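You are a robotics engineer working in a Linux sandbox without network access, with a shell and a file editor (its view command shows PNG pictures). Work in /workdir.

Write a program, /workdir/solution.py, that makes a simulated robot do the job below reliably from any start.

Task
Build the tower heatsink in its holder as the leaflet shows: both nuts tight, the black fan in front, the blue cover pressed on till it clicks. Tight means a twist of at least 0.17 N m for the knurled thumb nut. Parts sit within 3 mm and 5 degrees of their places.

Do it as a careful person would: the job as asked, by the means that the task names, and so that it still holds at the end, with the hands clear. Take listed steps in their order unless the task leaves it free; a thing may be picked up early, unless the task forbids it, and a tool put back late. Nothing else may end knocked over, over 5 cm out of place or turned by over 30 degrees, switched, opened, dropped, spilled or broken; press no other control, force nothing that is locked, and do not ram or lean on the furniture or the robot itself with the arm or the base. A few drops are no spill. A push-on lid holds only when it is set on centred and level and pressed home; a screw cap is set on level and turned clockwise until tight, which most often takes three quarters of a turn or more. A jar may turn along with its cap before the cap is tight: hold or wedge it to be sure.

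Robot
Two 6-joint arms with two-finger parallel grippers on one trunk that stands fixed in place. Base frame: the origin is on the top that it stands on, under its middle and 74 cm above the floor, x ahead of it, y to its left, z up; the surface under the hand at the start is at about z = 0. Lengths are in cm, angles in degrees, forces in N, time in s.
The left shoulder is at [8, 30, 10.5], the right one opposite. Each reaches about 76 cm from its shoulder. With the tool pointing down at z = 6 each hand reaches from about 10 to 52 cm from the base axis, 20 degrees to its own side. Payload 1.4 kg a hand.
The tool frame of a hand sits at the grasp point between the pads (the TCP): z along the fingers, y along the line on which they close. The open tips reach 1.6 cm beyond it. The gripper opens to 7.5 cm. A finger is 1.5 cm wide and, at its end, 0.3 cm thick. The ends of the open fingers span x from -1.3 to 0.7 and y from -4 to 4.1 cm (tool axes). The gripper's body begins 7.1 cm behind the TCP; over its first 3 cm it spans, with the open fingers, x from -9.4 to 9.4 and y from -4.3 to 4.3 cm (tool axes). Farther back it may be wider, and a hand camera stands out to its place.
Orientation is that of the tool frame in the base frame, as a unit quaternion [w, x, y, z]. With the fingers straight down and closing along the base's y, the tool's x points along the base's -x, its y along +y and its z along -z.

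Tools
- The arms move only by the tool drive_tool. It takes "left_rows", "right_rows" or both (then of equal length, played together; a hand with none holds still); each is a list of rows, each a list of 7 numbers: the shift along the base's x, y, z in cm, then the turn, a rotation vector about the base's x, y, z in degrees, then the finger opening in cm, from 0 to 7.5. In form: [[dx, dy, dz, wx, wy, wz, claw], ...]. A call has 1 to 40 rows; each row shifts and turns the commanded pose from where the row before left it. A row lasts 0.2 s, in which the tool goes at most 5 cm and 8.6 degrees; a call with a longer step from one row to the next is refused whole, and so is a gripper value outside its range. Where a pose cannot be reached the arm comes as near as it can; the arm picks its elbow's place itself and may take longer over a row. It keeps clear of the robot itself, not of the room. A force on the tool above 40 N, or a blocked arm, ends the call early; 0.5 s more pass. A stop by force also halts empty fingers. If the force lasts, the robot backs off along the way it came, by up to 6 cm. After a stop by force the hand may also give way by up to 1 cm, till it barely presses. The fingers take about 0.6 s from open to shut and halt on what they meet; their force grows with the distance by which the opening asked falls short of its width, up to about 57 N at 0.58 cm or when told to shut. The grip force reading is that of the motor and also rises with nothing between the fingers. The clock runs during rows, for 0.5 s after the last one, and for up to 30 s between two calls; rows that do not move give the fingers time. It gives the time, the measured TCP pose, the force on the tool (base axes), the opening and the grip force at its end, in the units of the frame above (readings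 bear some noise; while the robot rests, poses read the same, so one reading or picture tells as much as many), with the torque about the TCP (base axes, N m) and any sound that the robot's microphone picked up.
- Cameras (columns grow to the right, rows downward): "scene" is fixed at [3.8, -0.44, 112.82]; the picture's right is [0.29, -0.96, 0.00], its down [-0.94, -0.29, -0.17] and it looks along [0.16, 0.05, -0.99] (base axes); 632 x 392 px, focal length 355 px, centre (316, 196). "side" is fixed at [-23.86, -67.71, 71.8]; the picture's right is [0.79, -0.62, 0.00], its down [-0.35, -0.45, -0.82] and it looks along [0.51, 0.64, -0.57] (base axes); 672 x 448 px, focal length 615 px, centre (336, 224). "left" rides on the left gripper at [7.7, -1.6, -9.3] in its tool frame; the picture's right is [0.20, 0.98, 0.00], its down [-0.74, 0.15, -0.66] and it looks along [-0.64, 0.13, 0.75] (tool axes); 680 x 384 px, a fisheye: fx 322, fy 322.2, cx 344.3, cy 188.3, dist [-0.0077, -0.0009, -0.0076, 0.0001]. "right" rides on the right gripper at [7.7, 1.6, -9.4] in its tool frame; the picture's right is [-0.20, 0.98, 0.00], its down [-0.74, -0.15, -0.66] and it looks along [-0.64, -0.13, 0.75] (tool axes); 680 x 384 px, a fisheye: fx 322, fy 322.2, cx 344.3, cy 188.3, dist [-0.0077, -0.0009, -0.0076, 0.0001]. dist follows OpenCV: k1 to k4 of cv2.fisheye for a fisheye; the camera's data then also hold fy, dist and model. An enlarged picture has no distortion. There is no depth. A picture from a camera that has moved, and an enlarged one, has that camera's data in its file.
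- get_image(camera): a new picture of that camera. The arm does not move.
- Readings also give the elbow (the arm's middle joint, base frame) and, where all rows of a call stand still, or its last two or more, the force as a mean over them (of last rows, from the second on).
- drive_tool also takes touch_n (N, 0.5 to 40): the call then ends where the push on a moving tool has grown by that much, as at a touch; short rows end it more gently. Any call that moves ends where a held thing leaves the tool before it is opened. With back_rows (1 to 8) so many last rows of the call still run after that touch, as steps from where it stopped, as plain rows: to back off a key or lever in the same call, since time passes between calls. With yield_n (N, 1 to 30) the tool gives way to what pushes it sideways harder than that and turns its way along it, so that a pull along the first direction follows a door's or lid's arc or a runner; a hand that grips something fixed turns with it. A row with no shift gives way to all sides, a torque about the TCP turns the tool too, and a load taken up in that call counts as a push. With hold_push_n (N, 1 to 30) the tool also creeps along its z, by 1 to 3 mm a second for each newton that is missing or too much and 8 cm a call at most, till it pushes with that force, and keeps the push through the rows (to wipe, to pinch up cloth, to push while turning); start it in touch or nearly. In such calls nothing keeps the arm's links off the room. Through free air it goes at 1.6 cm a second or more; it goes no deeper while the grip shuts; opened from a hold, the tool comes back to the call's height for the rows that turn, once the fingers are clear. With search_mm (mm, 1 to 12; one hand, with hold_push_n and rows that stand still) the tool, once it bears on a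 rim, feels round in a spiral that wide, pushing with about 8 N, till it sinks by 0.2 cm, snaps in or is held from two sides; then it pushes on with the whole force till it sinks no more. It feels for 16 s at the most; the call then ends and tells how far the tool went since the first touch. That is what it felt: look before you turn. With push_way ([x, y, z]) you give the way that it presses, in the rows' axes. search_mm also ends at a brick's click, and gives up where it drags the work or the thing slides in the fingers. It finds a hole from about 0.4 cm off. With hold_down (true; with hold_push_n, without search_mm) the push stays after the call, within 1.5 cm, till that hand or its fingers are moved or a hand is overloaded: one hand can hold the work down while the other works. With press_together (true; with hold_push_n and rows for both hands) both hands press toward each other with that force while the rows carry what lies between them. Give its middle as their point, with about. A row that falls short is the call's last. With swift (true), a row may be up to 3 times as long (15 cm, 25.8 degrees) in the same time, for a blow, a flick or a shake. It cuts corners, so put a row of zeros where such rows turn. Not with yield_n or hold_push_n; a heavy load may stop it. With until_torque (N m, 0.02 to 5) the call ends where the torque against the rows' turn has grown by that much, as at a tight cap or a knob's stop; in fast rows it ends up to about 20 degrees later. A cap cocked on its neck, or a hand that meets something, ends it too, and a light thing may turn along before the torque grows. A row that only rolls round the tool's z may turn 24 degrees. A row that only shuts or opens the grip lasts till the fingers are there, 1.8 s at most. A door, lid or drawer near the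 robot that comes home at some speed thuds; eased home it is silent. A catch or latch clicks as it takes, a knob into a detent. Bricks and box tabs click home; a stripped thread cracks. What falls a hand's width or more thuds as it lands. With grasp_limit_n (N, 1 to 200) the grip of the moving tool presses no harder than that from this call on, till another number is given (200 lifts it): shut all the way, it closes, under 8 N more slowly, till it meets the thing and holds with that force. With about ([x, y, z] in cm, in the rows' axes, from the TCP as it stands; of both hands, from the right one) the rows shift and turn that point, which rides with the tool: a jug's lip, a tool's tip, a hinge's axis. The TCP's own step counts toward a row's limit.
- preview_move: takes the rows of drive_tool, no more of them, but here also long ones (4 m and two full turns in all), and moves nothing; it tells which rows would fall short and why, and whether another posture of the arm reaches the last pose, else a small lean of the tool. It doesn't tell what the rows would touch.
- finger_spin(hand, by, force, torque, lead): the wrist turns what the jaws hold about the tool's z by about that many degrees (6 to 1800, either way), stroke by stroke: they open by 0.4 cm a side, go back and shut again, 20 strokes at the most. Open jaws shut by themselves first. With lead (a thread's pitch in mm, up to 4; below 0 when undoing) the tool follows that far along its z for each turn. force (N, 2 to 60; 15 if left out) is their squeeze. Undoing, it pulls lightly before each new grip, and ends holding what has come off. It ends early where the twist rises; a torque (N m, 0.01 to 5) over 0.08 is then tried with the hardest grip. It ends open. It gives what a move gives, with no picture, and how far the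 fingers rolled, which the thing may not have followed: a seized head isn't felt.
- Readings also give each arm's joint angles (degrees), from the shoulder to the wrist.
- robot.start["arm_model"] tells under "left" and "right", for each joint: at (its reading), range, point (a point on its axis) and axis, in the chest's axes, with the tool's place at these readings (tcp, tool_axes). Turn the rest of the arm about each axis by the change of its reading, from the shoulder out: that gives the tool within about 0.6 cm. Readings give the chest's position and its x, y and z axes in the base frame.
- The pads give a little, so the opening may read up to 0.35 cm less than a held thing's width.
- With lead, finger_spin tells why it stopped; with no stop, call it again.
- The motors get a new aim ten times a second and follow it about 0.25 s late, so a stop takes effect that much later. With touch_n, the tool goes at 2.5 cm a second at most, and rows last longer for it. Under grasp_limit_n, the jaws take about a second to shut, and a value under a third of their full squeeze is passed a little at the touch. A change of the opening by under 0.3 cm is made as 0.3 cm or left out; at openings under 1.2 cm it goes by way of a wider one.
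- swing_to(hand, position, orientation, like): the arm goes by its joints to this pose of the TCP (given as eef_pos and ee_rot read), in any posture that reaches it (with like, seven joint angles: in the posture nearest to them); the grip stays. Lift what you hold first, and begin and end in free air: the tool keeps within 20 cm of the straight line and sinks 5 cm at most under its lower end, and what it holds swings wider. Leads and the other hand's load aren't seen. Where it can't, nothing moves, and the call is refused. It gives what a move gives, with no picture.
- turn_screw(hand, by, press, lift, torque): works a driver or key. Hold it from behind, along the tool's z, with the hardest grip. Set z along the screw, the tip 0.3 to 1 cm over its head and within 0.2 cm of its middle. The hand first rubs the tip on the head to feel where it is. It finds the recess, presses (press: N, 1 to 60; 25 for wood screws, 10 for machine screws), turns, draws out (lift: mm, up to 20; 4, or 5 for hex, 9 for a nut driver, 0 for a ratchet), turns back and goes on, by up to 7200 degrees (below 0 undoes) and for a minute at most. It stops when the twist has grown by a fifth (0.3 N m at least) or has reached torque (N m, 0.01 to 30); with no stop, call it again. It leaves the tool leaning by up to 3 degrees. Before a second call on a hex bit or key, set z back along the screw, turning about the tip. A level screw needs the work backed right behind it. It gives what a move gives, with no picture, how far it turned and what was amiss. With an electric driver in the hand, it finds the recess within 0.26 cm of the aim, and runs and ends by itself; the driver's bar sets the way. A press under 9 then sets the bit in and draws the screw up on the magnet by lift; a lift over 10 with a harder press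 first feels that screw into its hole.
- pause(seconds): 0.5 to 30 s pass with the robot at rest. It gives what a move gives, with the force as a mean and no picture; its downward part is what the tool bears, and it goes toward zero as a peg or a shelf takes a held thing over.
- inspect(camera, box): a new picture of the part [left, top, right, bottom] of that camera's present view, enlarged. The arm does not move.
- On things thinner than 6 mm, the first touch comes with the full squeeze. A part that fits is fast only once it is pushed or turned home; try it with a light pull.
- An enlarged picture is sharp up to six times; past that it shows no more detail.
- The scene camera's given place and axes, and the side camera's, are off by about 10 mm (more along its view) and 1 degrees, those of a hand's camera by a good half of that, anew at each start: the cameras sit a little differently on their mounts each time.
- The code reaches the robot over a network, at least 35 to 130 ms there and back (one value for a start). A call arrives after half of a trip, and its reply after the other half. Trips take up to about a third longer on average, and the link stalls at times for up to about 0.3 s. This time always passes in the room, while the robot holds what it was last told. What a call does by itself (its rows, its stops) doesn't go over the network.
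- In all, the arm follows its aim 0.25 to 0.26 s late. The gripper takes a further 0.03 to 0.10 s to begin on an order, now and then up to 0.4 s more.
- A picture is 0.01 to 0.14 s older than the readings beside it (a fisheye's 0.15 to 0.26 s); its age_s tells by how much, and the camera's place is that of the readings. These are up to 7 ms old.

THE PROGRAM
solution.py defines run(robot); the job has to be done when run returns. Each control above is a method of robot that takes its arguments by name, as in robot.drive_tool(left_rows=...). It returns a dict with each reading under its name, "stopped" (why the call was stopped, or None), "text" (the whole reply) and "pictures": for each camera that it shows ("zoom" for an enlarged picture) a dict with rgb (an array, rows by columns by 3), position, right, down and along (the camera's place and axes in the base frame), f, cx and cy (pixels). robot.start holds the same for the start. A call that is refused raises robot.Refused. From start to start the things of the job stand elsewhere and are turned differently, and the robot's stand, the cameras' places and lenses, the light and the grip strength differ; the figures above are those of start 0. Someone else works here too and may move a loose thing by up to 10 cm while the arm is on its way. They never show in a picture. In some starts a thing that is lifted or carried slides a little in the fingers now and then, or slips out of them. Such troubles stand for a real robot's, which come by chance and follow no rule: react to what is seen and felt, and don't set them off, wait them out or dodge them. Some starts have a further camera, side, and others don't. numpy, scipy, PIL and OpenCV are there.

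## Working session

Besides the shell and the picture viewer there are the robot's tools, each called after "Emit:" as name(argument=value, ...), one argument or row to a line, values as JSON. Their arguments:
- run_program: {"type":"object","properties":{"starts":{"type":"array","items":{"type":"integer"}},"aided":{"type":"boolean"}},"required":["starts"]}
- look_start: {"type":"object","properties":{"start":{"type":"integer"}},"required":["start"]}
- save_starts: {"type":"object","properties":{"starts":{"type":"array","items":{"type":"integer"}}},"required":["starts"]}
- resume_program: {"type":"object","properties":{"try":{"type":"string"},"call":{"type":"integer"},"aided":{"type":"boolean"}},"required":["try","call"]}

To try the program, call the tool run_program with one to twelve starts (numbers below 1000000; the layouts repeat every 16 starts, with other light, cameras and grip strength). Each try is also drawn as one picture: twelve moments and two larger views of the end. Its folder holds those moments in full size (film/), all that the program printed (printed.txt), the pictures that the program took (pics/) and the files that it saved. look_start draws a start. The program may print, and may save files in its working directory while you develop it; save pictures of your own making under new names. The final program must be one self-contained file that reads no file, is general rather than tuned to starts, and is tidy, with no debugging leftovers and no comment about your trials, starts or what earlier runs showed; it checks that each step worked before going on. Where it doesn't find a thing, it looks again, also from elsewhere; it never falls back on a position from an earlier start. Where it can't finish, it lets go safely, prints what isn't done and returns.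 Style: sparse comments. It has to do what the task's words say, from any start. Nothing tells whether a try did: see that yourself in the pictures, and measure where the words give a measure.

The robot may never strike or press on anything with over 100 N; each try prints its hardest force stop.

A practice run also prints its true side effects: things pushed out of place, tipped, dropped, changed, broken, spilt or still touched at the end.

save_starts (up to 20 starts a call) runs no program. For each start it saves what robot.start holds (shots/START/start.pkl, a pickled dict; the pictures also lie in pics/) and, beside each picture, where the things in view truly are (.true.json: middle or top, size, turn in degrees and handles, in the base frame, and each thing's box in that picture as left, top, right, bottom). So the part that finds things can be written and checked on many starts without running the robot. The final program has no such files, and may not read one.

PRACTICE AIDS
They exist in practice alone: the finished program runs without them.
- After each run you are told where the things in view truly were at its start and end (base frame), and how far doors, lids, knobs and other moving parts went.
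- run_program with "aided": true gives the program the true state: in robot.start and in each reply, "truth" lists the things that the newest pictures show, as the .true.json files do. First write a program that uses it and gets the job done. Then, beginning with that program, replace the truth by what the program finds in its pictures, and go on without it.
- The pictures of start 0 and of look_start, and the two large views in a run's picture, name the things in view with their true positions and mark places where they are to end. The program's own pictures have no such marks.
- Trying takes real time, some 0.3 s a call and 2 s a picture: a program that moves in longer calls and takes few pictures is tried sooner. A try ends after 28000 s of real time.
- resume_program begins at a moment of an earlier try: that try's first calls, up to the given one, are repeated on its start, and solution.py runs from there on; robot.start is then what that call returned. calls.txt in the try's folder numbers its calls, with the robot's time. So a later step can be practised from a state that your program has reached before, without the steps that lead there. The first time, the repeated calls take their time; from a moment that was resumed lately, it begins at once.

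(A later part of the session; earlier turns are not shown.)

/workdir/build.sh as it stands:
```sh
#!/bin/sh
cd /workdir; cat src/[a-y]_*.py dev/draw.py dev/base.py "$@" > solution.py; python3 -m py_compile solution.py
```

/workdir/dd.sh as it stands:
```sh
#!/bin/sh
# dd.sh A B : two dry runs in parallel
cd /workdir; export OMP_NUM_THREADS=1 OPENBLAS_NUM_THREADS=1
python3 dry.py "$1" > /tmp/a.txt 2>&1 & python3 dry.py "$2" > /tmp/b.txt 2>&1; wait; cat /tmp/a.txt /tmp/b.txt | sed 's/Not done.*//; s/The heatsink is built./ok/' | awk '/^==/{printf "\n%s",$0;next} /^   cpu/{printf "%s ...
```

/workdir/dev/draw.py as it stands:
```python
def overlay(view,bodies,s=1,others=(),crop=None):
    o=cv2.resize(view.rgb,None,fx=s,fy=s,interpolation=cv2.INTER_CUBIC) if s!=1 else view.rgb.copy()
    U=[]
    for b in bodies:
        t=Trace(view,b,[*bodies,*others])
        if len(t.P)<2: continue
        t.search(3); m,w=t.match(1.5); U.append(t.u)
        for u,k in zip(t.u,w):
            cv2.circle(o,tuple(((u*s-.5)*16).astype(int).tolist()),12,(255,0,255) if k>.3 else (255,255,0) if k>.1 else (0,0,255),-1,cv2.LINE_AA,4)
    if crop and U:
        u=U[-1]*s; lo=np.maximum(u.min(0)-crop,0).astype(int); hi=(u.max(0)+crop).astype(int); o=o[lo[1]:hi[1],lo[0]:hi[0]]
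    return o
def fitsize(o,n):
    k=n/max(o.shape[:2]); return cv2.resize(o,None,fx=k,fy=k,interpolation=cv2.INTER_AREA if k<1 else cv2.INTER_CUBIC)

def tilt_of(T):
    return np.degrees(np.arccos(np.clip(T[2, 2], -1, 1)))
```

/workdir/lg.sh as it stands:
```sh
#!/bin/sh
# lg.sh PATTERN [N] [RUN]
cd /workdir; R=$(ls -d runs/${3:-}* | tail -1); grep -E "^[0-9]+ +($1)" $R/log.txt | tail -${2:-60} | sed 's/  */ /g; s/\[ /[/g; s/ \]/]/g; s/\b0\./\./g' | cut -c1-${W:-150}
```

```bash
cd /workdir; W=200 ./lg.sh "seated|TROUBLE|slipped" 100 057_start5 | grep -n -A3 "bar" | head -30; ls runs/057_start5 runs/057_start5/dbg | tail -20
```

```text
8:254 TROUBLE test drop bar
9:255 TROUBLE the bar slipped out of the fingers
10-257 slipped at [37.51 -9.86 16.59]
11:259 seated bar .00 .29 [.54 .27 1.35 -1.49 -1.55 3.23] TRUE [.5 .7 4.6] yaw -93.0 tilt 26 | mine [.52 .29 4.45] -86.8 2.1
12:263 seated bar .19 .43 [.42 . -.55 -5.34 6.62 -2.03] TRUE [.5 .7 4.6] yaw -93.0 tilt 26 | mine [.53 .08 2.54] 88.0 8.5
13-263 TROUBLE the right arm can't reach its goal
14:265 seated bar .19 .45 [.4 . -.58 -5.35 7.22 -2.02] TRUE [.5 .7 4.6] yaw -93.0 tilt 26 | mine [.52 .08 2.51] 88.0 9.0
15:268 seated bar .19 .45 [.39 .01 -.58 -5.32 7.33 -2.] TRUE [.5 .7 4.6] yaw -93.0 tilt 26 | mine [.51 .09 2.51] 88.0 9.1
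16-268 TROUBLE the right arm can't reach its goal
17:270 seated bar .19 .45 [.38 .01 -.57 -5.33 7.36 -2.03] TRUE [.5 .7 4.6] yaw -93.0 tilt 26 | mine [.5 .09 2.52] 88.0 9.1
18:273 seated bar .19 .45 [.38 .01 -.57 -5.29 7.37 -2.] TRUE [.5 .7 4.6] yaw -93.0 tilt 26 | mine [.5 .09 2.52] 88.0 9.1
19-273 TROUBLE the right arm can't reach its goal
20:275 seated bar .19 .45 [.39 .01 -.56 -5.3 7.27 -2.02] TRUE [.5 .7 4.6] yaw -93.0 tilt 26 | mine [.51 .09 2.53] 88.0 9.0
21:278 seated bar .18 .44 [.4 .01 -.56 -5.29 7.08 -2.02] TRUE [.5 .7 4.6] yaw -93.0 tilt 26 | mine [.51 .09 2.53] 88.0 8.8
22-278 TROUBLE the right arm can't reach its goal
23:280 seated bar .19 .44 [.41 .01 -.57 -5.32 7.11 -2.02] TRUE [.5 .7 4.6] yaw -93.0 tilt 26 | mine [.52 .09 2.52] 88.0 8.9
24:283 seated bar .19 .46 [.11 .02 -.56 -5.29 7.12 -2.05] TRUE [.5 .7 4.6] yaw -93.0 tilt 26 | mine [.23 .1 2.53] 87.9 8.9
25-283 TROUBLE the right arm can't reach its goal
26:285 seated bar .19 .44 [.44 .01 -.55 -5.3 6.41 -2.04] TRUE [.5 .7 4.6] yaw -93.0 tilt 26 | mine [.54 .09 2.54] 88.0 8.3
27:288 seated bar .19 .45 [.15 .02 -.57 -5.26 7.09 -2.03] TRUE [.5 .7 4.6] yaw -93.0 tilt 26 | mine [.26 .1 2.52] 88.0 8.8
28-288 TROUBLE the right arm can't reach its goal
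0265_seated.jpg
0265_seated.pkl
0268_seated.jpg
0268_seated.pkl
0270_seated.jpg
0270_seated.pkl
0273_seated.jpg
0273_seated.pkl
0275_seated.jpg
0275_seated.pkl
0278_seated.jpg
0278_seated.pkl
0280_seated.jpg
0280_seated.pkl
0283_seated.jpg
0283_seated.pkl
0285_seated.jpg
0285_seated.pkl
0288_seated.jpg
0288_seated.pkl
```

```bash
cd /workdir; ./build.sh dev/t.py; PAT='TROUBLE|GAVE|TIGHT|LIMIT' timeout 560 ./dd.sh "[0,1,2,3,4,5,6,7]" "[8,9,10,11,12,13,14,15]" | grep -v "rrt\|fan f2/line/lower 0.15" | cut -c1-150; nproc
```

```text
== 0 ok   cpu 46 rows 3276 relays ['bar', 'pack', 'white', 'cover'] spans [64, 56]
     TIGHTGOAL 0.28 hover/put/set_pipe
     TIGHT pack f2/travel/swing -0.26 [('wall', -0.26, -9)]
     TIGHT pack f2/line/take -0.26 [('wall', -0.26, -9)]
     TIGHT pack f2/line/pick -0.26 [('wall', -0.26, -9)]
     TIGHT pack f2/travel/swing 0.01 [('wall', 0.01, -85)]
== 1 ok   cpu 52 rows 3254 relays ['base', 'bar', 'black', 'pack', 'white'] spans [52, 56]
     TIGHTGOAL 0.28 hover/put/set_pipe
     TIGHT pack f2/travel/swing -0.90 [('wall', -0.9, -9)]
     TIGHT pack f2/line/take -0.90 [('wall', -0.9, -9)]
     TIGHT pack f2/line/pick -0.90 [('wall', -0.9, -9)]
     TIGHT pack f2/travel/swing -0.62 [('wall', -0.62, -85)]
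== 2 ok   cpu 49 rows 3476 relays ['bar', 'pack', 'pack', 'white', 'cover'] spans [68, 68]
     TIGHTGOAL 0.28 hover/put/set_pipe
== 3 ok   cpu 42 rows 3137 relays ['bar', 'black', 'cover'] spans [54, 56]
     TIGHTGOAL 0.28 hover/put/set_pipe
== 4 ok   cpu 43 rows 3046 relays ['bar', 'pack', 'pack', 'black'] spans [48, 68]
     TIGHTGOAL 0.28 hover/put/set_pipe
     TIGHT nut f2/line/let_go 0.14 [('pipe', 0.14, -248)]
== 5 ok   cpu 47 rows 3206 relays ['black', 'bar', 'white'] spans [52, 56]
     TIGHTGOAL 0.28 hover/put/set_pipe
== 6 ok   cpu 45 rows 3198 relays ['pack', 'white', 'black'] spans [50, 56]
     TIGHTGOAL 0.28 hover/put/set_pipe
     TIGHT pack f2/travel/swing -0.20 []
     TIGHT pack f2/line/take -0.20 []
== 7 ok   cpu 45 rows 3311 relays ['bar', 'pack', 'pack', 'white', 'black'] spans [54, 56]
     TIGHTGOAL 0.28 hover/put/set_pipe
== 8 ok   cpu 48 rows 3165 relays ['bar', 'nut', 'white', 'black'] spans [50, 56]
     TIGHTGOAL 0.28 hover/put/set_pipe
== 9 ok   cpu 46 rows 3307 relays ['black', 'bar', 'pack', 'white', 'cover'] spans [50, 68]
     TIGHTGOAL 0.28 hover/put/set_pipe
     TIGHT nut f2/line/let_go 0.14 [('pipe', 0.14, -248)]
== 10 ok   cpu 47 rows 3234 relays ['pack', 'pack', 'white', 'black'] spans [54, 42]
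     TIGHTGOAL 0.28 hover/put/set_pipe
== 11 ok   cpu 44 rows 3354 relays ['bar', 'pack', 'white', 'black', 'cover'] spans [52, 56]
     TIGHTGOAL 0.28 hover/put/set_pipe
     TIGHT pack f2/travel/swing -0.18 [('wall', -0.18, -29)]
== 12 ok   cpu 42 rows 3112 relays ['bar', 'white', 'black', 'cover'] spans [50, 56]
     TIGHTGOAL 0.28 hover/put/set_pipe
== 13 ok   cpu 43 rows 3233 relays ['bar', 'white', 'black', 'cover'] spans [54, 56]
     TIGHTGOAL 0.28 hover/put/set_pipe
     TIGHT pack f2/travel/swing -0.25 [('wall', -0.25, -122)]
     TIGHT pack f2/line/take -0.25 [('wall', -0.25, -122)]
== 14 ok   cpu 55 rows 3412 relays ['bar', 'pack', 'white', 'black', 'cover'] spans [62, 68]
     TIGHT base f2/travel/swing -1.43 [('wall', -1.43, -9)]
     TIGHT base f2/line/take -1.43 [('wall', -1.43, -9)]
     TIGHT base f2/line/pick -1.43 [('wall', -1.43, -9)]
     TIGHT base f2/travel/swing -1.16 [('wall', -1.16, -99)]
     TIGHTGOAL 0.28 hover/put/set_pipe
     TIGHT nut f2/line/let_go 0.14 [('pipe', 0.14, -248)]
     TIGHT pack f2/travel/swing 0.11 [('wall', 0.11, -9)]
     TIGHT pack f2/line/take 0.11 [('wall', 0.11, -9)]
== 15 ok   cpu 42 rows 3114 relays ['base', 'white', 'black'] spans [52, 56]
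     TIGHTGOAL 0.28 hover/put/set_pipe
     TIGHT bar f2/travel/swing -0.65 [('wall', -0.65, -9)]
     TIGHT bar f2/line/take -0.63 [('wall', -0.63, -9)]
     TIGHT bar f2/line/pick -0.63 [('wall', -0.63, -9)]
     TIGHT bar f2/travel/swing -0.37 [('wall', -0.37, -65)]
2
```

Emit:
run_program(
  starts=[48,49,50,51,52,53],
  aided=false,
)

```text
start 48: the program ran to its end; ended at 2043 s after 919 calls; force stops 0; side effects: none; picture: runs/058_start48/film.png
truly, at the start (base frame, cm): copper base block middle [20.2, 19.7, 1.6], turned 83.0 degrees; looped heat pipe middle [35.6, 23.5, 7.0], turned -90.0 degrees; looped heat pipe middle [39.4, 23.5, 7.0], turned -90.0 degrees; looped heat pipe middle [43.4, 23.5, 7.0], turned -90.0 degrees; clamp bar middle [57.2, 28.4, 0.9], turned -167.0 degrees; fin pack middle [25.2, -30.9, 1.0], turned 106.0 degrees; fin pack middle [8.5, -11.4, 1.0], turned 6.0 degrees; fin pack middle [53.1, -31.6, 1.0], turned -105.0 degrees; fin pack middle [21.5, -17.6, 1.0], turned -111.0 degrees; slide-on fan middle [37.9, -19.7, 4.2], turned 29.0 degrees; slide-on fan middle [38.3, -33.8, 4.2], turned -71.0 degrees; knurled thumb nut middle [14.6, 1.5, 0.7], turned 15.0 degrees; knurled thumb nut middle [24.0, 6.4, 0.7], turned -154.0 degrees; top cover middle [38.4, 11.3, 0.7], turned -107.0 degrees; carton middle [43.0, 48.5, 4.5], turned 0.0 degrees; carton middle [43.0, -54.5, 4.5], turned 0.0 degrees
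truly, at the end (base frame, cm): copper base block middle [32.0, -5.5, 2.4], turned 89.0 degrees; looped heat pipe middle [33.5, -5.5, 7.6], turned -90.0 degrees; looped heat pipe middle [32.0, -5.5, 7.6], turned -90.0 degrees; looped heat pipe middle [30.5, -5.5, 7.6], turned -90.0 degrees; clamp bar middle [32.1, -5.5, 3.1], turned 90.0 degrees; fin pack middle [32.0, -5.5, 9.8], turned -90.0 degrees; fin pack middle [32.0, -5.5, 7.8], turned 90.0 degrees; fin pack middle [32.1, -5.5, 11.8], turned -90.0 degrees; fin pack middle [32.0, -5.5, 5.8], turned -90.0 degrees; slide-on fan middle [28.7, -5.5, 8.9], turned -90.0 degrees; slide-on fan middle [35.4, -5.5, 8.9], turned 90.0 degrees; knurled thumb nut middle [36.2, -5.6, 3.7], turned 10.0 degrees; knurled thumb nut middle [27.8, -5.5, 3.7], turned -175.0 degrees; top cover middle [32.0, -5.5, 13.5], turned -90.0 degrees; carton middle [43.0, 48.5, 4.5], turned 0.0 degrees; carton middle [43.0, -54.5, 4.5], turned 0.0 degrees
The heatsink is built.

start 49: the program ran to its end; ended at 336 s after 120 calls; force stops 0; side effects: tw base is still touched; picture: runs/058_start49/film.png
truly, at the start (base frame, cm): copper base block middle [63.6, 23.6, 1.6], turned 107.0 degrees; looped heat pipe middle [40.6, 18.5, 7.0], turned -90.0 degrees; looped heat pipe middle [44.4, 18.5, 7.0], turned -90.0 degrees; looped heat pipe middle [48.4, 18.5, 7.0], turned -90.0 degrees; clamp bar middle [18.1, 24.9, 0.9], turned -64.0 degrees; fin pack middle [21.7, -39.8, 1.0], turned 157.0 degrees; fin pack middle [18.3, -12.4, 1.0], turned -103.0 degrees; fin pack middle [36.0, -27.8, 1.0], turned 15.0 degrees; fin pack middle [35.6, -38.9, 1.0], turned -93.0 degrees; slide-on fan middle [46.7, -20.6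, 4.2], turned 85.0 degrees; slide-on fan middle [52.4, -40.2, 4.2], turned 27.0 degrees; knurled thumb nut middle [24.2, 5.3, 0.7], turned -26.0 degrees; knurled thumb nut middle [22.8, -1.6, 0.7], turned -96.0 degrees; top cover middle [45.5, 6.0, 0.7], turned -72.0 degrees; carton middle [48.0, 43.5, 4.5], turned 0.0 degrees; tower heatsink leaflet middle [60.6, -9.4, 13.3], turned -91.0 degrees
truly, at the end (base frame, cm): copper base block middle [4.9, 53.4, 16.1], turned -101.0 degrees; looped heat pipe middle [40.6, 18.5, 7.0], turned -90.0 degrees; looped heat pipe middle [44.4, 18.5, 7.0], turned -90.0 degrees; looped heat pipe middle [48.4, 18.5, 7.0], turned -90.0 degrees; clamp bar middle [18.1, 24.9, 0.9], turned -64.0 degrees; fin pack middle [21.7, -39.8, 1.0], turned 157.0 degrees; fin pack middle [18.3, -12.4, 1.0], turned -103.0 degrees; fin pack middle [36.0, -27.8, 1.0], turned 15.0 degrees; fin pack middle [35.6, -38.9, 1.0], turned -93.0 degrees; slide-on fan middle [46.7, -20.6, 4.2], turned 85.0 degrees; slide-on fan middle [52.4, -40.2, 4.2], turned 27.0 degrees; knurled thumb nut middle [24.2, 5.3, 0.7], turned -26.0 degrees; knurled thumb nut middle [22.8, -1.6, 0.7], turned -96.0 degrees; top cover middle [45.5, 6.0, 0.7], turned -72.0 degrees; carton middle [48.0, -59.5, 4.5], turned 0.0 degrees
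Stopped: the base is nowhere to be seen. Not done: the base, the pipes, the clamp bar, the front nut, the back nut, the fin packs, the white fan, the black fan, the cover, pressing the cover on

start 50: the program ran to its end; ended at 2720 s after 996 calls; force stops 0; side effects: none; picture: runs/058_start50/film.png
truly, at the start (base frame, cm): copper base block middle [25.8, 27.1, 1.6], turned 16.0 degrees; looped heat pipe middle [35.6, 23.5, 7.0], turned -90.0 degrees; looped heat pipe middle [39.4, 23.5, 7.0], turned -90.0 degrees; looped heat pipe middle [43.4, 23.5, 7.0], turned -90.0 degrees; clamp bar middle [49.4, 33.8, 0.9], turned 85.0 degrees; fin pack middle [17.7, -40.2, 1.0], turned -158.0 degrees; fin pack middle [9.2, 0.9, 1.0], turned 80.0 degrees; fin pack middle [41.0, -26.6, 1.0], turned 94.0 degrees; fin pack middle [9.8, -15.2, 1.0], turned 89.0 degrees; slide-on fan middle [30.0, -25.1, 4.2], turned 26.0 degrees; slide-on fan middle [33.2, -35.7, 4.2], turned -74.0 degrees; knurled thumb nut middle [15.4, 9.2, 0.7], turned -71.0 degrees; knurled thumb nut middle [19.0, -0.8, 0.7], turned -61.0 degrees; top cover middle [38.4, 8.2, 0.7], turned -92.0 degrees; carton middle [43.0, 48.5, 4.5], turned 0.0 degrees; carton middle [43.0, -54.5, 4.5], turned 0.0 degrees
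truly, at the end (base frame, cm): copper base block middle [32.0, -5.5, 2.4], turned -91.0 degrees; looped heat pipe middle [33.5, -5.5, 7.6], turned -90.0 degrees; looped heat pipe middle [32.0, -5.5, 7.6], turned -90.0 degrees; looped heat pipe middle [30.5, -5.5, 7.6], turned -90.0 degrees; clamp bar middle [32.1, -5.5, 3.1], turned -91.0 degrees; fin pack middle [32.0, -5.5, 11.8], turned -90.0 degrees; fin pack middle [32.0, -5.6, 7.8], turned 90.0 degrees; fin pack middle [32.0, -5.6, 5.8], turned 90.0 degrees; fin pack middle [32.0, -5.5, 9.8], turned 90.0 degrees; slide-on fan middle [28.7, -5.5, 8.9], turned -90.0 degrees; slide-on fan middle [35.3, -5.6, 8.9], turned 90.0 degrees; knurled thumb nut middle [36.2, -5.6, 3.7], turned -66.0 degrees; knurled thumb nut middle [27.8, -5.4, 3.7], turned -54.0 degrees; top cover middle [32.0, -5.5, 13.5], turned -90.0 degrees; carton middle [43.0, -54.5, 4.5], turned 0.0 degrees; carton middle [43.0, 48.5, 4.5], turned 0.0 degrees
The heatsink is built.

start 51: the program ran to its end; ended at 1441 s after 621 calls; force stops 0; side effects: none; picture: runs/058_start51/film.png
truly, at the start (base frame, cm): copper base block middle [28.2, 19.4, 1.6], turned 58.0 degrees; looped heat pipe middle [40.6, 18.5, 7.0], turned -90.0 degrees; looped heat pipe middle [44.4, 18.5, 7.0], turned -90.0 degrees; looped heat pipe middle [48.4, 18.5, 7.0], turned -90.0 degrees; clamp bar middle [60.1, 26.3, 0.9], turned -110.0 degrees; fin pack middle [18.6, -14.3, 1.0], turned 95.0 degrees; fin pack middle [23.1, -40.1, 1.0], turned -98.0 degrees; fin pack middle [16.2, -1.3, 1.0], turned -49.0 degrees; fin pack middle [36.5, -43.7, 1.0], turned -40.0 degrees; slide-on fan middle [35.1, -26.2, 4.2], turned -116.0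 degrees; slide-on fan middle [44.8, -31.8, 4.2], turned -128.0 degrees; knurled thumb nut middle [25.6, -1.1, 0.7], turned -63.0 degrees; knurled thumb nut middle [33.5, 6.2, 0.7], turned -114.0 degrees; top cover middle [45.5, 1.7, 0.7], turned -105.0 degrees; carton middle [48.0, 43.5, 4.5], turned 0.0 degrees; tower heatsink leaflet middle [62.2, -10.5, 13.3], turned -91.0 degrees
truly, at the end (base frame, cm): copper base block middle [37.0, -10.5, 2.4], turned -91.0 degrees; looped heat pipe middle [38.5, -10.5, 7.6], turned -90.0 degrees; looped heat pipe middle [37.0, -10.5, 7.6], turned -90.0 degrees; looped heat pipe middle [35.5, -10.5, 7.6], turned -90.0 degrees; clamp bar middle [36.9, -10.5, 3.1], turned 89.0 degrees; fin pack middle [18.6, -14.3, 1.0], turned 95.0 degrees; fin pack middle [23.1, -40.1, 1.0], turned -98.0 degrees; fin pack middle [16.2, -1.3, 1.0], turned -49.0 degrees; fin pack middle [36.5, -43.7, 1.0], turned -40.0 degrees; slide-on fan middle [35.1, -26.2, 4.2], turned -116.0 degrees; slide-on fan middle [44.8, -31.8, 4.2], turned -128.0 degrees; knurled thumb nut middle [32.8, -10.4, 3.7], turned -53.0 degrees; knurled thumb nut middle [41.2, -10.5, 3.7], turned -52.0 degrees; top cover middle [45.5, 1.7, 0.7], turned -105.0 degrees; carton middle [48.0, -59.5, 4.5], turned 0.0 degrees
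Stopped: the nut doesn't get tight. Not done: the back nut, the fin packs, the white fan, the black fan, the cover, pressing the cover on

start 52: the program ran to its end; ended at 1743 s after 856 calls; force stops 0; side effects: none; picture: runs/058_start52/film.png
truly, at the start (base frame, cm): copper base block middle [10.8, -5.9, 1.6], turned 22.0 degrees; looped heat pipe middle [40.6, 18.5, 7.0], turned -90.0 degrees; looped heat pipe middle [44.4, 18.5, 7.0], turned -90.0 degrees; looped heat pipe middle [48.4, 18.5, 7.0], turned -90.0 degrees; clamp bar middle [30.4, 15.5, 0.9], turned 66.0 degrees; fin pack middle [21.8, -10.2, 1.0], turned 40.0 degrees; fin pack middle [25.6, -24.5, 1.0], turned -152.0 degrees; fin pack middle [41.7, -44.2, 1.0], turned 30.0 degrees; fin pack middle [60.5, -41.9, 1.0], turned 159.0 degrees; slide-on fan middle [44.2, -26.0, 4.2], turned -62.0 degrees; slide-on fan middle [35.3, -26.9, 4.2], turned -95.0 degrees; knurled thumb nut middle [30.8, 1.3, 0.7], turned -63.0 degrees; knurled thumb nut middle [25.0, 3.2, 0.7], turned 169.0 degrees; top cover middle [43.5, 6.6, 0.7], turned -63.0 degrees; carton middle [48.0, 43.5, 4.5], turned 0.0 degrees; carton middle [48.0, -59.5, 4.5], turned 0.0 degrees
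truly, at the end (base frame, cm): copper base block middle [37.0, -10.5, 2.4], turned 89.0 degrees; looped heat pipe middle [38.5, -10.5, 7.6], turned -90.0 degrees; looped heat pipe middle [37.0, -10.5, 7.6], turned -90.0 degrees; looped heat pipe middle [35.5, -10.5, 7.6], turned -90.0 degrees; clamp bar middle [37.1, -10.5, 3.1], turned -90.0 degrees; fin pack middle [37.0, -10.5, 5.8], turned 90.0 degrees; fin pack middle [37.0, -10.5, 7.8], turned -90.0 degrees; fin pack middle [37.0, -10.5, 9.8], turned 90.0 degrees; fin pack middle [37.0, -10.5, 11.8], turned -90.0 degrees; slide-on fan middle [33.7, -10.5, 8.9], turned -90.0 degrees; slide-on fan middle [40.3, -10.5, 8.9], turned 90.0 degrees; knurled thumb nut middle [32.8, -10.4, 3.7], turned -87.0 degrees; knurled thumb nut middle [41.2, -10.6, 3.7], turned 44.0 degrees; top cover middle [37.0, -10.5, 13.5], turned -90.0 degrees; carton middle [48.0, 43.5, 4.5], turned 0.0 degrees; carton middle [48.0, -59.5, 4.5], turned 0.0 degrees
The heatsink is built.

start 53: the program ran to its end; ended at 1590 s after 782 calls; force stops 0; side effects: none; picture: runs/058_start53/film.png
truly, at the start (base frame, cm): copper base block middle [28.4, 21.2, 1.6], turned 15.0 degrees; looped heat pipe middle [40.6, 18.5, 7.0], turned -90.0 degrees; looped heat pipe middle [44.4, 18.5, 7.0], turned -90.0 degrees; looped heat pipe middle [48.4, 18.5, 7.0], turned -90.0 degrees; clamp bar middle [16.1, 10.1, 0.9], turned 136.0 degrees; fin pack middle [33.0, -32.5, 1.0], turned 0.0 degrees; fin pack middle [20.6, -37.5, 1.0], turned 14.0 degrees; fin pack middle [62.2, -35.4, 1.0], turned -54.0 degrees; fin pack middle [35.9, -42.5, 1.0], turned 137.0 degrees; slide-on fan middle [46.7, -15.3, 4.2],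 turned 67.0 degrees; slide-on fan middle [47.1, -36.1, 4.2], turned -93.0 degrees; knurled thumb nut middle [24.4, 3.7, 0.7], turned -83.0 degrees; knurled thumb nut middle [29.3, 5.9, 0.7], turned -110.0 degrees; top cover middle [40.1, 5.9, 0.7], turned 33.0 degrees; carton middle [48.0, 43.5, 4.5], turned 0.0 degrees; carton middle [48.0, -59.5, 4.5], turned 0.0 degrees
truly, at the end (base frame, cm): copper base block middle [37.0, -10.5, 2.4], turned -91.0 degrees; looped heat pipe middle [38.5, -10.5, 7.6], turned -90.0 degrees; looped heat pipe middle [37.0, -10.5, 7.6], turned -90.0 degrees; looped heat pipe middle [35.5, -10.5, 7.6], turned -90.0 degrees; clamp bar middle [37.0, -10.5, 3.1], turned 89.0 degrees; fin pack middle [37.0, -10.5, 5.8], turned 90.0 degrees; fin pack middle [37.0, -10.5, 7.8], turned 90.0 degrees; fin pack middle [37.0, -10.5, 11.8], turned 90.0 degrees; fin pack middle [37.0, -10.5, 9.8], turned -90.0 degrees; slide-on fan middle [33.7, -10.5, 8.9], turned -90.0 degrees; slide-on fan middle [40.3, -10.5, 8.9], turned 90.0 degrees; knurled thumb nut middle [41.2, -10.6, 3.7], turned -97.0 degrees; knurled thumb nut middle [32.8, -10.4, 3.7], turned 71.0 degrees; top cover middle [37.0, -10.5, 13.5], turned 90.0 degrees
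The heatsink is built.
```

```bash
cd /workdir; W=170 ./lg.sh "." 70 058_start49 | grep -v " fix \| goal " | head -70
```

```text
11 survey holder .66 leaflet .62 carton .55 carton .67 rack 1.59 cover .78 base .71 nut .90 nut .89 pack .87 pack .87 pack .84 pack .80 bar .70 black fan .61 white fan .7
11 [('leaflet', array([49.36, -7.51]), -1), ('carton', array([46.08, 45.43]), 0), ('carton', array([46.29, -57.82]), 0), ('rack', array([42.59, 20.29]), 0), ('cover', arr
42 CHECKPOINT step00 t=82 real=88 cpu=21 rss=315
42 relay base left .30 0 [31.73 7.09 .] [. . .] False 0 30
43 rrt 8 2.20
46 study base .63 .63 [.42 .08 . . -. .27]
48 study base .63 .63 [.09 -.14 . . -. .1]
50 grasp miss [.01 -. .13 -.11 -.18 .08]
51 width .00 3.58
53 relay base left .28 0 [31.73 7.09 .] [. . .] False 0 40
56 study base .46 .68 [-.14 .16 . -. -. 20.12] .68 [-.14 .16 . -. -. 20.11]
56 relay base left .38 0 [31.73 7.09 .] [. . 180.] False 90 35
59 study base .66 .66 [-.13 -.04 -. -. . -.35]
61 study base .64 .64 [-.09 -.14 -. . -. -.02]
64 grasp miss [-.23 -.07 -.16 -.17 .87 -.09]
65 width .00 5.20
67 relay base left .37 0 [31.73 7.09 .] [. . 180.] False 90 40
70 study base .66 .66 [-.09 .28 . . -. 4.18]
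73 study base .63 .63 [-.2 -.18 -. . -. .11]
79 grasp miss [-.15 -.13 -.05 -.05 .39 -.06]
80 width .00 5.20
82 relay base left .24 0 [31.73 7.09 .] [. . 180.] False 90 30
85 study base .34 .34 [1.81 .04 -. -. -. 13.16]
92 find base
92 rrt 6 2.20
100 find base
102 find base
104 find base
106 find base
108 find base
111 find base
113 find base
115 find base
117 find base
119 find base
119 GAVE UP the base is nowhere to be seen
```

```bash
cd /workdir; W=170 ./lg.sh "stroke|tighten|spans|TROUBLE|GAVE" 400 058_start51 > /tmp/l.txt; wc -l /tmp/l.txt; grep -n spans /tmp/l.txt; awk 'f&&0{print} /spans/{n++} n==2' /tmp/l.txt | cut -c1-120 | awk 'NR<4 || NR%6==0' | head -60
```

```text
122 /tmp/l.txt
1:221 spans [114. 170.] [118. 168.] [124. 166.]
57:355 spans [-22. 22.] [-30. 28.] [-34. 2.] [-14. 14.] [-6. 6.]
355 spans [-22. 22.] [-30. 28.] [-34. 2.] [-14. 14.] [-6. 6.]
366 TROUBLE the nut slipped out of the fingers
494 stroke 0 -30.70 [-.04 .02 .] [1.5 1.45 .03] 1.95 
500 stroke 174.00 -30.59 [. . .03] [.82 .18 -.37] 2.02 
512 stroke 522.00 -30.45 [.04 -.03 .03] [3.03 1.15 1.87] 2.00 
524 stroke 870.00 -30.45 [. . .02] [2.63 1.49 1.77] 1.99 
536 stroke 1218.00 -30.34 [.02 .03 .] [2.27 1.29 .76] 2.03 
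548 stroke 1566.00 -30.45 [-.01 -.02 .04] [3. 1.19 1.7] 2.02 
560 stroke 1914.00 -30.59 [. .01 .] [2.77 1.66 1.33] 2.04 
572 stroke 2262.00 -30.49 [-.04 -.04 .07] [2.21 1.44 2.35] 1.99 
584 stroke 2610.00 -30.60 [-.01 .03 .03] [2.71 1.19 2.23] 2.04 
596 stroke 2958.00 -30.48 [-.02 .03 .02] [1.85 .82 1.03] 1.95 
608 stroke 3306.00 -30.45 [.01 .01 .05] [2.98 1.35 1.18] 2.07 
620 GAVE UP the nut doesn't get tight
```

```bash
cd /workdir; W=190 ./lg.sh "." 4000 058_start51 | awk '$1>=355 && $1<=506' | grep -v " fix \| goal " | cut -c1-170 | head -90; W=170 ./lg.sh "stroke" 8 058_start51
```

```text
355 seated nut .47 .47 [.03 .04 .13 -.86 -.39 -.] 
355 CHECKPOINT step06 t=720 real=687 cpu=53 rss=303
355 spans [-22. 22.] [-30. 28.] [-34. 2.] [-14. 14.] [-6. 6.]
358 study nut .87 .87 [-.07 . -. . . .]
360 study nut .83 .83 [.03 -.01 . . . .]
362 grasp miss [-.06 .12 -.18 .27 .18 .18]
363 width 2.00 2.16
365 grip nut .57 [-.01 -.01 .04 -.03 .16 -.] .59 [-.04 -.02 .09 -.2 .91 -.01]
365 CHECKPOINT held7 t=740 real=701 cpu=56 rss=303
365 rrt 5 2.20
366 HEARD thud
366 STOP stopped in row 8 (right hand): the held thing left the tool; the commanded pose is now the measured one
366 TROUBLE the nut slipped out of the fingers
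368 slipped at [30.5 -1.43 14.25]
375 find nut (np.float64(.8535604038466366), array([43.91, 9.91]))
380 examine nut 2:.79 2:.79 2:.79 2:.78 2:.78 2:.78 2:.78 2:.78
380 relay nut right 1.05 1 [22.44 3.65 1.63] [-30.68 -112.13 -57.59] True 180 35
381 rrt 11 2.20
384 study nut .70 .70 [.02 -.08 -. -. . 4.59]
386 study nut .70 .70 [.01 -.01 -. -. . .02]
388 grasp miss [.16 -.05 -.1 -.25 -.15 -.36]
389 width 1.95 2.16
391 grip nut .47 [-.03 .01 -.05 -. -.09 .] .48 [-.01 .02 -.08 -.04 -.47 .03]
393 lower [-.01 -.05 -.09 -.42 -.18 -.16] [-.28 -.24 .67]
399 examine nut 1:.69 1:.69 1:.68 1:.67 1:.67 1:.65 1:.65 1:.56
399 relay nut left 1.03 0 [24.91 -2.73 1.35] [34.19 9.16 29.05] True 0 0
403 study nut .67 .67 [.26 -.07 . -. -. 1.29]
405 study nut .67 .67 [-.07 -.14 . . . -.07]
411 grasp miss [.02 .12 -. -.06 -.24 -.17]
412 width 1.26 1.25
414 grip nut .44 [.06 . .01 .06 . -.04] .46 [.11 -. -.06 .29 .01 -.53]
417 lower [-.05 .01 -.14 .51 .31 -.27] [-.06 .2 .75]
424 examine nut 1:.75 1:.75 1:.73 1:.73 1:.69 1:.69 1:.66 0:.58
424 relay nut left 1.03 0 [27.64 .55 1.35] [34.19 9.16 29.05] True 0 0
428 study nut .62 .62 [-.03 -. . . . .55]
430 study nut .65 .65 [.06 -.01 . . . .91]
432 grasp miss [.05 .07 -.08 -.06 -.23 .04]
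433 width 1.25 1.25
435 grip nut .48 [.06 -. .01 -.02 -. .01] .47 [-.09 .05 .36 .44 . -.04]
437 lower [-.07 .08 -.16 .44 .55 .05] [-.03 .05 .64]
443 examine nut 1:.76 1:.76 1:.75 1:.75 1:.73 1:.73 1:.72 2:.59
443 relay nut left 1.03 0 [24.91 -2.73 1.35] [34.19 9.16 29.05] True 0 0
446 study nut .63 .63 [.29 -.08 -. -. -. .65]
448 study nut .62 .62 [-.12 -.15 -. -. -. -.39]
450 grasp miss [-.01 -.01 -.1 .01 .39 -.11]
451 width 1.25 1.25
453 grip nut .18 [.04 .04 -.03 .02 -. .06] .49 [.13 .24 -.18 .02 -. .51]
453 SLID
456 lower [.03 .13 -.28 .71 .4 -.14] [-.22 .05 .66]
463 examine nut 0:.83 2:.81 2:.81 2:.81 2:.81 2:.81 2:.80 2:.80
466 study nut .80 .80 [-.33 .25 -. . . -.]
468 study nut .68 .68 [.16 -.07 -. . . -.]
470 grasp miss [.16 -.05 -.13 -.32 -.12 .21]
471 width 2.06 2.16
473 grip nut .39 [.05 .02 .13 -.01 .06 -.] .51 [-.08 -.02 .35 -.07 .49 -.]
473 SLID
473 CHECKPOINT held7 t=1004 real=907 cpu=106 rss=327
473 rrt 5 2.20
481 grip nut .32 [.02 . -.04 . .02 .] .32 [.05 .01 -.06 -.05 .23 -.]
481 align [-.11 -.07 -.17 -.39 .33 .25] 
490 feed [. . -.05] [-. .02 -.34 .11 -.04 -.14] [3.15 1.97 6.08]
494 stroke 0 -30.70 [-.04 .02 .] [1.5 1.45 .03] 1.95 
496 stroke 58.00 -30.34 [. . .] [2.34 1.12 1.99] 2.02 
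498 stroke 116.00 -30.48 [.02 .02 .02] [2.45 .99 2.94] 2.07 
500 stroke 174.00 -30.59 [. . .03] [.82 .18 -.37] 2.02 
502 stroke 232.00 -30.59 [. -.04 .01] [2.59 1.62 2.56] 1.93 
504 stroke 290.00 -30.34 [-.03 . .04] [2.57 .67 3.34] 2.03 
506 stroke 348.00 -30.45 [-.02 -.03 .01] [1.61 .5 1.94] 2.07 
604 stroke 3190.00 -30.60 [-.05 . .02] [2.73 .96 2.71] 1.95 
606 stroke 3248.00 -30.59 [-.04 -.01 .01] [1.67 1.11 .9] 2.04 
608 stroke 3306.00 -30.45 [.01 .01 .05] [2.98 1.35 1.18] 2.07 
610 stroke 3364.00 -30.34 [.01 -.03 .02] [2.64 1.06 1.61] 1.93 
612 stroke 3422.00 -30.23 [.01 .03 -.01] [1.23 .39 1.89] 2.03 
614 stroke 3480.00 -30.12 [.03 -.03 .04] [2.35 .85 1.88] 2.07 
616 stroke 3538.00 -30.23 [.03 -.02 .04] [2.64 .99 2.6] 2.03 
618 stroke 3596.00 -30.59 [.02 -.04 .] [-.21 .27 1.15] 1.93 
```

```bash
cd /workdir; ls runs/058_start49/dbg | tail -32 | tr '\n' ' '; sed -n 45,92p runs/058_start49/moves.txt | cut -c1-220
```

```text
0022_fix.jpg 0022_fix.pkl 0024_fix.jpg 0024_fix.pkl 0026_fix.jpg 0026_fix.pkl 0034_fix.jpg 0034_fix.pkl 0036_fix.jpg 0036_fix.pkl 0038_fix.jpg 0038_fix.pkl 0040_fix.jpg 0040_fix.pkl 0042_fix.jpg 0042_fix.pkl 0046_study.jpg 0046_study.pkl 0048_study.jpg 0048_study.pkl 0056_study.jpg 0056_study.pkl 0059_study.jpg 0059_study.pkl 0061_study.jpg 0061_study.pkl 0070_study.jpg 0070_study.pkl 0073_study.jpg 0073_study.pkl 0085_lost.jpg 0085_lost.pkl 49 drive t101 l n3 d[-0.01 -0.11  0.09 -0.02 -0.1  -0.13] c7.40  -> p[63.11 23.45  4.08] F[ 0.95 -0.06  0.09] M[ 0.02  0.04 -0.04] o7.50 g0  
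50 drive t103 l n8 d[ 0.01 -0.02 -2.5   0.   -0.   -0.  ] c7.40 {'touch_n': 12} -> p[63.13 23.45  1.66] F[0.43 0.   0.19] M[ 0.    0.01 -0.02] o7.50 g0  
# grasp miss [ 0.01 -0.    0.13 -0.11 -0.18  0.08]
51 drive t105 l n2 d[0. 0. 0. 0. 0. 0.] c0.00  -> p[64.19 23.33  2.48] F[0.08 0.25 2.89] M[-0.02 -0.04  0.  ] o0.00 g43  
# width 0.00 3.58
52 drive t106 l n2 d[0. 0. 0. 0. 0. 0.] c7.40  -> p[63.66 23.25  2.3 ] F[0.34 0.11 4.16] M[ 0.1  -0.1   0.02] o7.42 g0  
53 drive t108 l n5 d[-0.01  0.02  2.5  -0.    0.    0.  ] c7.40  -> p[63.22 23.34  4.31] F[-3.82  0.06 -0.71] M[-0.04 -0.03 -0.02] o7.42 g0  
# relay base left 0.28 0 [31.73  7.09  0.  ] [0. 0. 0.] False 0 40
# goal 2.16
54 drive t111 l n6 d[-4.95  1.27  4.64 -3.98 -9.13  0.14] c7.40  -> p[58.3  24.76  8.74] F[ 2.14 -0.3   0.08] M[-0.02  0.   -0.01] o7.42 g0  
55 drive t112 l n2 d[0. 0. 0. 0. 0. 0.] c7.40  -> p[58.3  24.76  8.74] F[ 1.99 -0.46  0.34] M[0.   0.01 0.  ] o7.42 g0  
# study base 0.46 0.68 [-0.14  0.16  0.   -0.   -0.   20.12] 0.68 [-0.14  0.16  0.   -0.   -0.   20.11]
# relay base left 0.38 0 [31.73  7.09  0.  ] [  0.   0. 180.] False 90 35
# goal 3.00
57 drive t117 l n5 d[-1.17  2.51  1.21  1.99  4.05 -9.85] c7.40  -> p[57.09 27.32 10.18] F[-2.79  0.05 -0.62] M[ 0.02 -0.02  0.01] o7.42 g0  
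58 drive t118 l n2 d[0. 0. 0. 0. 0. 0.] c6.90  -> p[57.12 27.27 10.16] F[-2.69 -0.02 -0.99] M[-0.02 -0.05  0.  ] o6.92 g0  
# study base 0.66 0.66 [-0.13 -0.04 -0.   -0.    0.   -0.35]
# goal 0.97
60 drive t121 l n7 d[ 6.07 -2.94 -4.7   0.06  0.01 -0.33] c6.90  -> p[63.23 24.26  5.52] F[-3.82  0.13 -0.84] M[0.01 0.01 0.  ] o6.92 g0  
# study base 0.64 0.64 [-0.09 -0.14 -0.    0.   -0.   -0.02]
62 drive t123 l n3 d[-0.01 -0.18 -0.05  0.04 -0.03  0.03] c6.90  -> p[63.17 24.12  5.48] F[0.48 0.24 0.6 ] M[-0.01  0.   -0.02] o6.92 g0  
63 drive t125 l n9 d[ 0.   -0.02 -3.4   0.   -0.   -0.  ] c6.90 {'touch_n': 12} -> p[63.36 24.17  2.18] F[1.98 0.3  4.13] M[0.05 0.   0.03] o6.90 g0  
64 drive t126 l n3 d[-0.22 -0.05 -0.15  0.03  0.53  0.18] c6.90  -> p[63.31 24.18  2.14] F[1.05 0.9  3.03] M[ 0.    0.   -0.01] o6.92 g0  
# grasp miss [-0.23 -0.07 -0.16 -0.17  0.87 -0.09]
65 drive t128 l n2 d[0. 0. 0. 0. 0. 0.] c0.00  -> p[63.13 23.91  2.06] F[-0.33  0.35  2.06] M[-0.03 -0.01 -0.02] o0.00 g41  
# width 0.00 5.20
66 drive t134 l n2 d[0. 0. 0. 0. 0. 0.] c6.90  -> p[63.26 24.07  2.25] F[-2.03  0.24  3.61] M[ 0.06 -0.05  0.06] o0.36 g0  
67 drive t136 l n6 d[-0.    0.02  3.4  -0.    0.    0.  ] c6.90  -> p[63.02 24.08  5.22] F[-2.73  0.12 -0.58] M[-0.02 -0.02  0.02] o6.88 g0  
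# relay base left 0.37 0 [31.73  7.09  0.  ] [  0.   0. 180.] False 90 40
# goal 2.30
68 drive t139 l n6 d[-4.5   2.22  4.72 -2.81 -4.17  0.1 ] c6.90  -> p[58.4  26.4   9.64] F[2.72 0.24 0.54] M[0.02 0.03 0.02] o6.88 g0  
69 drive t140 l n2 d[0. 0. 0. 0. 0. 0.] c6.90  -> p[58.39 26.4   9.64] F[ 2.32 -0.06  0.23] M[0.01 0.02 0.03] o6.88 g0  
# study base 0.66 0.66 [-0.09  0.28  0.    0.   -0.    4.18]
# goal 0.97
71 drive t143 l n7 d[ 4.28 -1.87 -4.76  0.12  0.11  3.78] c6.90  -> p[62.51 24.47  5.18] F[-2.87  0.03 -0.28] M[-0.02  0.05  0.02] o6.88 g0  
72 drive t144 l n3 d[ 0.3   0.    0.14 -0.08 -0.83  0.2 ] c6.90  -> p[62.91 24.42  5.31] F[-1.43  0.23  0.12] M[ 0.01  0.01 -0.01] o6.88 g0  
# study base 0.63 0.63 [-0.2  -0.18 -0.    0.   -0.    0.11]
74 drive t146 l n3 d[-0.11 -0.2  -0.05  0.03 -0.02  0.11] c6.90  -> p[62.73 24.23  4.93] F[2.78 0.33 0.14] M[0.05 0.02 0.01] o6.88 g0  
75 drive t147 l n3 d[ 0.01  0.02  0.2   0.04 -0.08 -0.04] c6.90  -> p[62.87 24.24  5.15] F[-0.56  0.16 -0.34] M[-0.02 -0.01  0.01] o6.88 g0  
76 drive t149 l n3 d[-0.05  0.01  0.06  0.02  0.1  -0.05] c6.90  -> p[62.85 24.21  5.23] F[ 1.91  0.39 -0.54] M[0.   0.   0.02] o6.88 g0  
77 drive t151 l n9 d[ 0.   -0.02 -3.4   0.    0.   -0.  ] c6.90 {'touch_n': 12} -> p[63.   24.26  2.35] F[0.77 0.41 1.48] M[ 0.01  0.03 -0.03] o6.88 g0  
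78 drive t152 l n3 d[-0.23 -0.01 -0.41 -0.06  0.89 -0.24] c6.90  -> p[62.96 24.27  2.02] F[1.14 0.61 1.04] M[-0.04  0.03  0.  ] o6.88 g0  
79 drive t153 l n3 d[-0.12 -0.01 -0.07 -0.05  0.22 -0.17] c6.90  -> p[62.9  24.38  1.94] F[-0.63  0.55  1.27] M[ 0.   -0.06  0.07] o6.88 g0  
# grasp miss [-0.15 -0.13 -0.05 -0.05  0.39 -0.06]
80 drive t155 l n2 d[0. 0. 0. 0. 0. 0.] c0.00  -> p[63.04 23.92  2.38] F[-1.55  0.01  3.39] M[-0.01 -0.01  0.  ] o0.00 g43  
# width 0.00 5.20
81 drive t156 l n2 d[0. 0. 0. 0. 0. 0.] c6.90  -> p[63.33 24.12  2.56] F[-0.36  0.62  5.66] M[-0.01  0.07 -0.05] o6.68 g0  
82 drive t158 l n6 d[-0.    0.02  3.4  -0.   -0.    0.  ] c6.90  -> p[62.29 24.3   4.43] F[-0.11  0.02 -2.6 ] M[-0.01  0.01  0.  ] o6.68 g0  
```

```bash
cd /workdir; cat vw.py | head -30; python3 vw.py r=058_start49 0048_study 0061_study 0073_study 0085_lost; sed -n 1,75p src/c_parts.py
```

```text
import sys,glob,cv2,numpy as np
R=sorted(glob.glob('/workdir/runs/*'))[-1]
args=sys.argv[1:]
if args[0].startswith("r="): R=sorted(glob.glob("/workdir/runs/%s*"%args.pop(0)[2:]))[0]
W=1300
if args[0].startswith('w='): W=int(args.pop(0)[2:])
ims=[cv2.imread(sorted(glob.glob(R+'/dbg/*'+a+'*jpg') or glob.glob(R+'/pics/*'+a+'*png') or glob.glob(R+'/'+a))[0]) for a in args]
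rows=[];row=[]
for i in ims:
    if row and sum(k.shape[1] for k in row)+i.shape[1]>1400: rows.append(row); row=[]
    row.append(i)
rows.append(row)
rows=[np.hstack([np.pad(i,((0,max(k.shape[0] for k in r)-i.shape[0]),(0,0),(0,0))) for i in r]) for r in rows]
w=max(r.shape[1] for r in rows); o=np.vstack([np.pad(r,((0,0),(0,w-r.shape[1]),(0,0))) for r in rows])
k=min(1,W/w); cv2.imwrite('/workdir/v/a.png',cv2.resize(o,None,fx=k,fy=k,interpolation=cv2.INTER_AREA))
# ---------------------------------------------------------------- the parts
# Each has its origin under its middle and the holder's axes when in place: x from front to back, z up.

SIDES = (-1, 1)
PLATE, COMB_TOP, PITCH, STUD_X, LEG_Y = 0.8, 4.8, 1.5, 4.2, 2.9
PIPE_R, PIPE_H, RACK_PLATE, RACK_PITCH = 0.395, 12.5, 0.7, 4.0
PACK_H, NUT_H, NUT_R, STUD_H, FAN_X = 2.0, 1.25, 1.08, 3.1, 3.34
TIP = 1.4


def make_holder():
    s = Shape()
    s.box((-7.5, 7.5), (-7, 7), (0.1, PLATE), (0.12, 0.12))
    s.outline([(-7.2, -3, PLATE), (-6.1, -3, PLATE), (-6.1, 3, PLATE), (-7.2, 3, PLATE)], weight=1.5)
    bevel = (0.23, 0.23)
    for i in SIDES:
        for j in SIDES:
            s.circle((i * 6.8, j * 6.3, PLATE + 0.17), 0.335)
            for a, b in ((0.42, 1.08), (1.92, 2.575)):
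                s.box((j * a, j * b), (i * 2.195, i * 3.34), (PLATE, COMB_TOP), bevel, weight=0.5)
        s.box((-2.575, 2.575), (i * 3.34, i * 4), (PLATE, COMB_TOP), bevel, weight=0.5)
        s.box((i * 5.23, i * 5.79), (-1.1, 1.1), (PLATE, 1.37), (0.21, 0.21), weight=0.5)
        s.box((-2, 2), (i * 1.835, i * 2.4), (PLATE, 1.2), (0.21, 0.21), weight=0.3)
    return s.done()


def make_rack():
    s = Shape()
    s.box((-6, 6), (-5.1, 5.1), (0, RACK_PLATE), (0.12, 0.12))
    for i in SIDES:
        for j in SIDES:
            s.circle((i * 5.3, j * 4.4, RACK_PLATE + 0.17), 0.335, weight=2)
            for x in (-RACK_PITCH, 0, RACK_PITCH):
                s.box((x + j * 0.45, x + j * 1.05), (i * 2.2, i * 3.34), (RACK_PLATE, 4.7), (0.23, 0.23), weight=0)
        s.box((-5.05, 5.05), (i * 3.34, i * 4), (RACK_PLATE, 4.7), (0.23, 0.23), weight=0.2)
    return s.done()


def make_base():
    s = Shape(0.15)
    s.box((-2.6, 2.6), (-1.79, 1.79), (0, 0.5))
    for i in SIDES:
        s.box((i * 2.6, i * 5.18), (-1.19, 1.19), (0, 0.39))
        for a, b in ((0.425, 1.075), (1.925, 2.6)):
            s.box((i * a, i * b), (-1.79, 1.79), (0.5, 1.1), (0.17, 0.17), weight=0.5)
        s.rod((i * STUD_X, 0, 0.39), (i * STUD_X, 0, 1.37), 0.69, ends=(False, True))
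        s.rod((i * STUD_X, 0, 1.37), (i * STUD_X, 0, STUD_H - 0.17), 0.245, weight=1.5)
        s.rod((i * STUD_X, 0, STUD_H - 0.17), (i * STUD_X, 0, STUD_H), 0.245, 0.15, ends=(False, True))
    return s.done()


def make_pipe():
    s = Shape()
    for i in SIDES:
        s.rod((0, i * LEG_Y, PIPE_R + 1), (0, i * LEG_Y, PIPE_H - 1), PIPE_R)
        s.rod((0, i * LEG_Y, PIPE_H - 1), (0, i * LEG_Y, PIPE_H), PIPE_R, 0.1, weight=3)
        arc = [(0, i * (LEG_Y - 1 + np.sin(t)), PIPE_R + 1 - np.cos(t)) for t in np.linspace(0, np.pi / 2, 4)]
        for a, b in zip(arc, arc[1:]):
            s.rod(a, b, PIPE_R)
    s.rod((0, 1 - LEG_Y, PIPE_R), (0, LEG_Y - 1, PIPE_R), PIPE_R)
    return s.done()


def make_bar():
    s = Shape(0.15)
    s.box((-5.3, 5.3), (-1.4, 1.4), (0, 0.8), corner=0.4)
    s.box((-2.2, 2.2), (-1.32, 1.32), (0.8, 1.8), weight=0.4)
    for i in SIDES:
        s.circle((i * STUD_X, 0, 0.8), 0.29, weight=2)
    return s.done()


def make_nut():
    s = Shape(0.08)
    s.rod((0, 0, 0.25), (0, 0, NUT_H), NUT_R, ends=(True, True))
```

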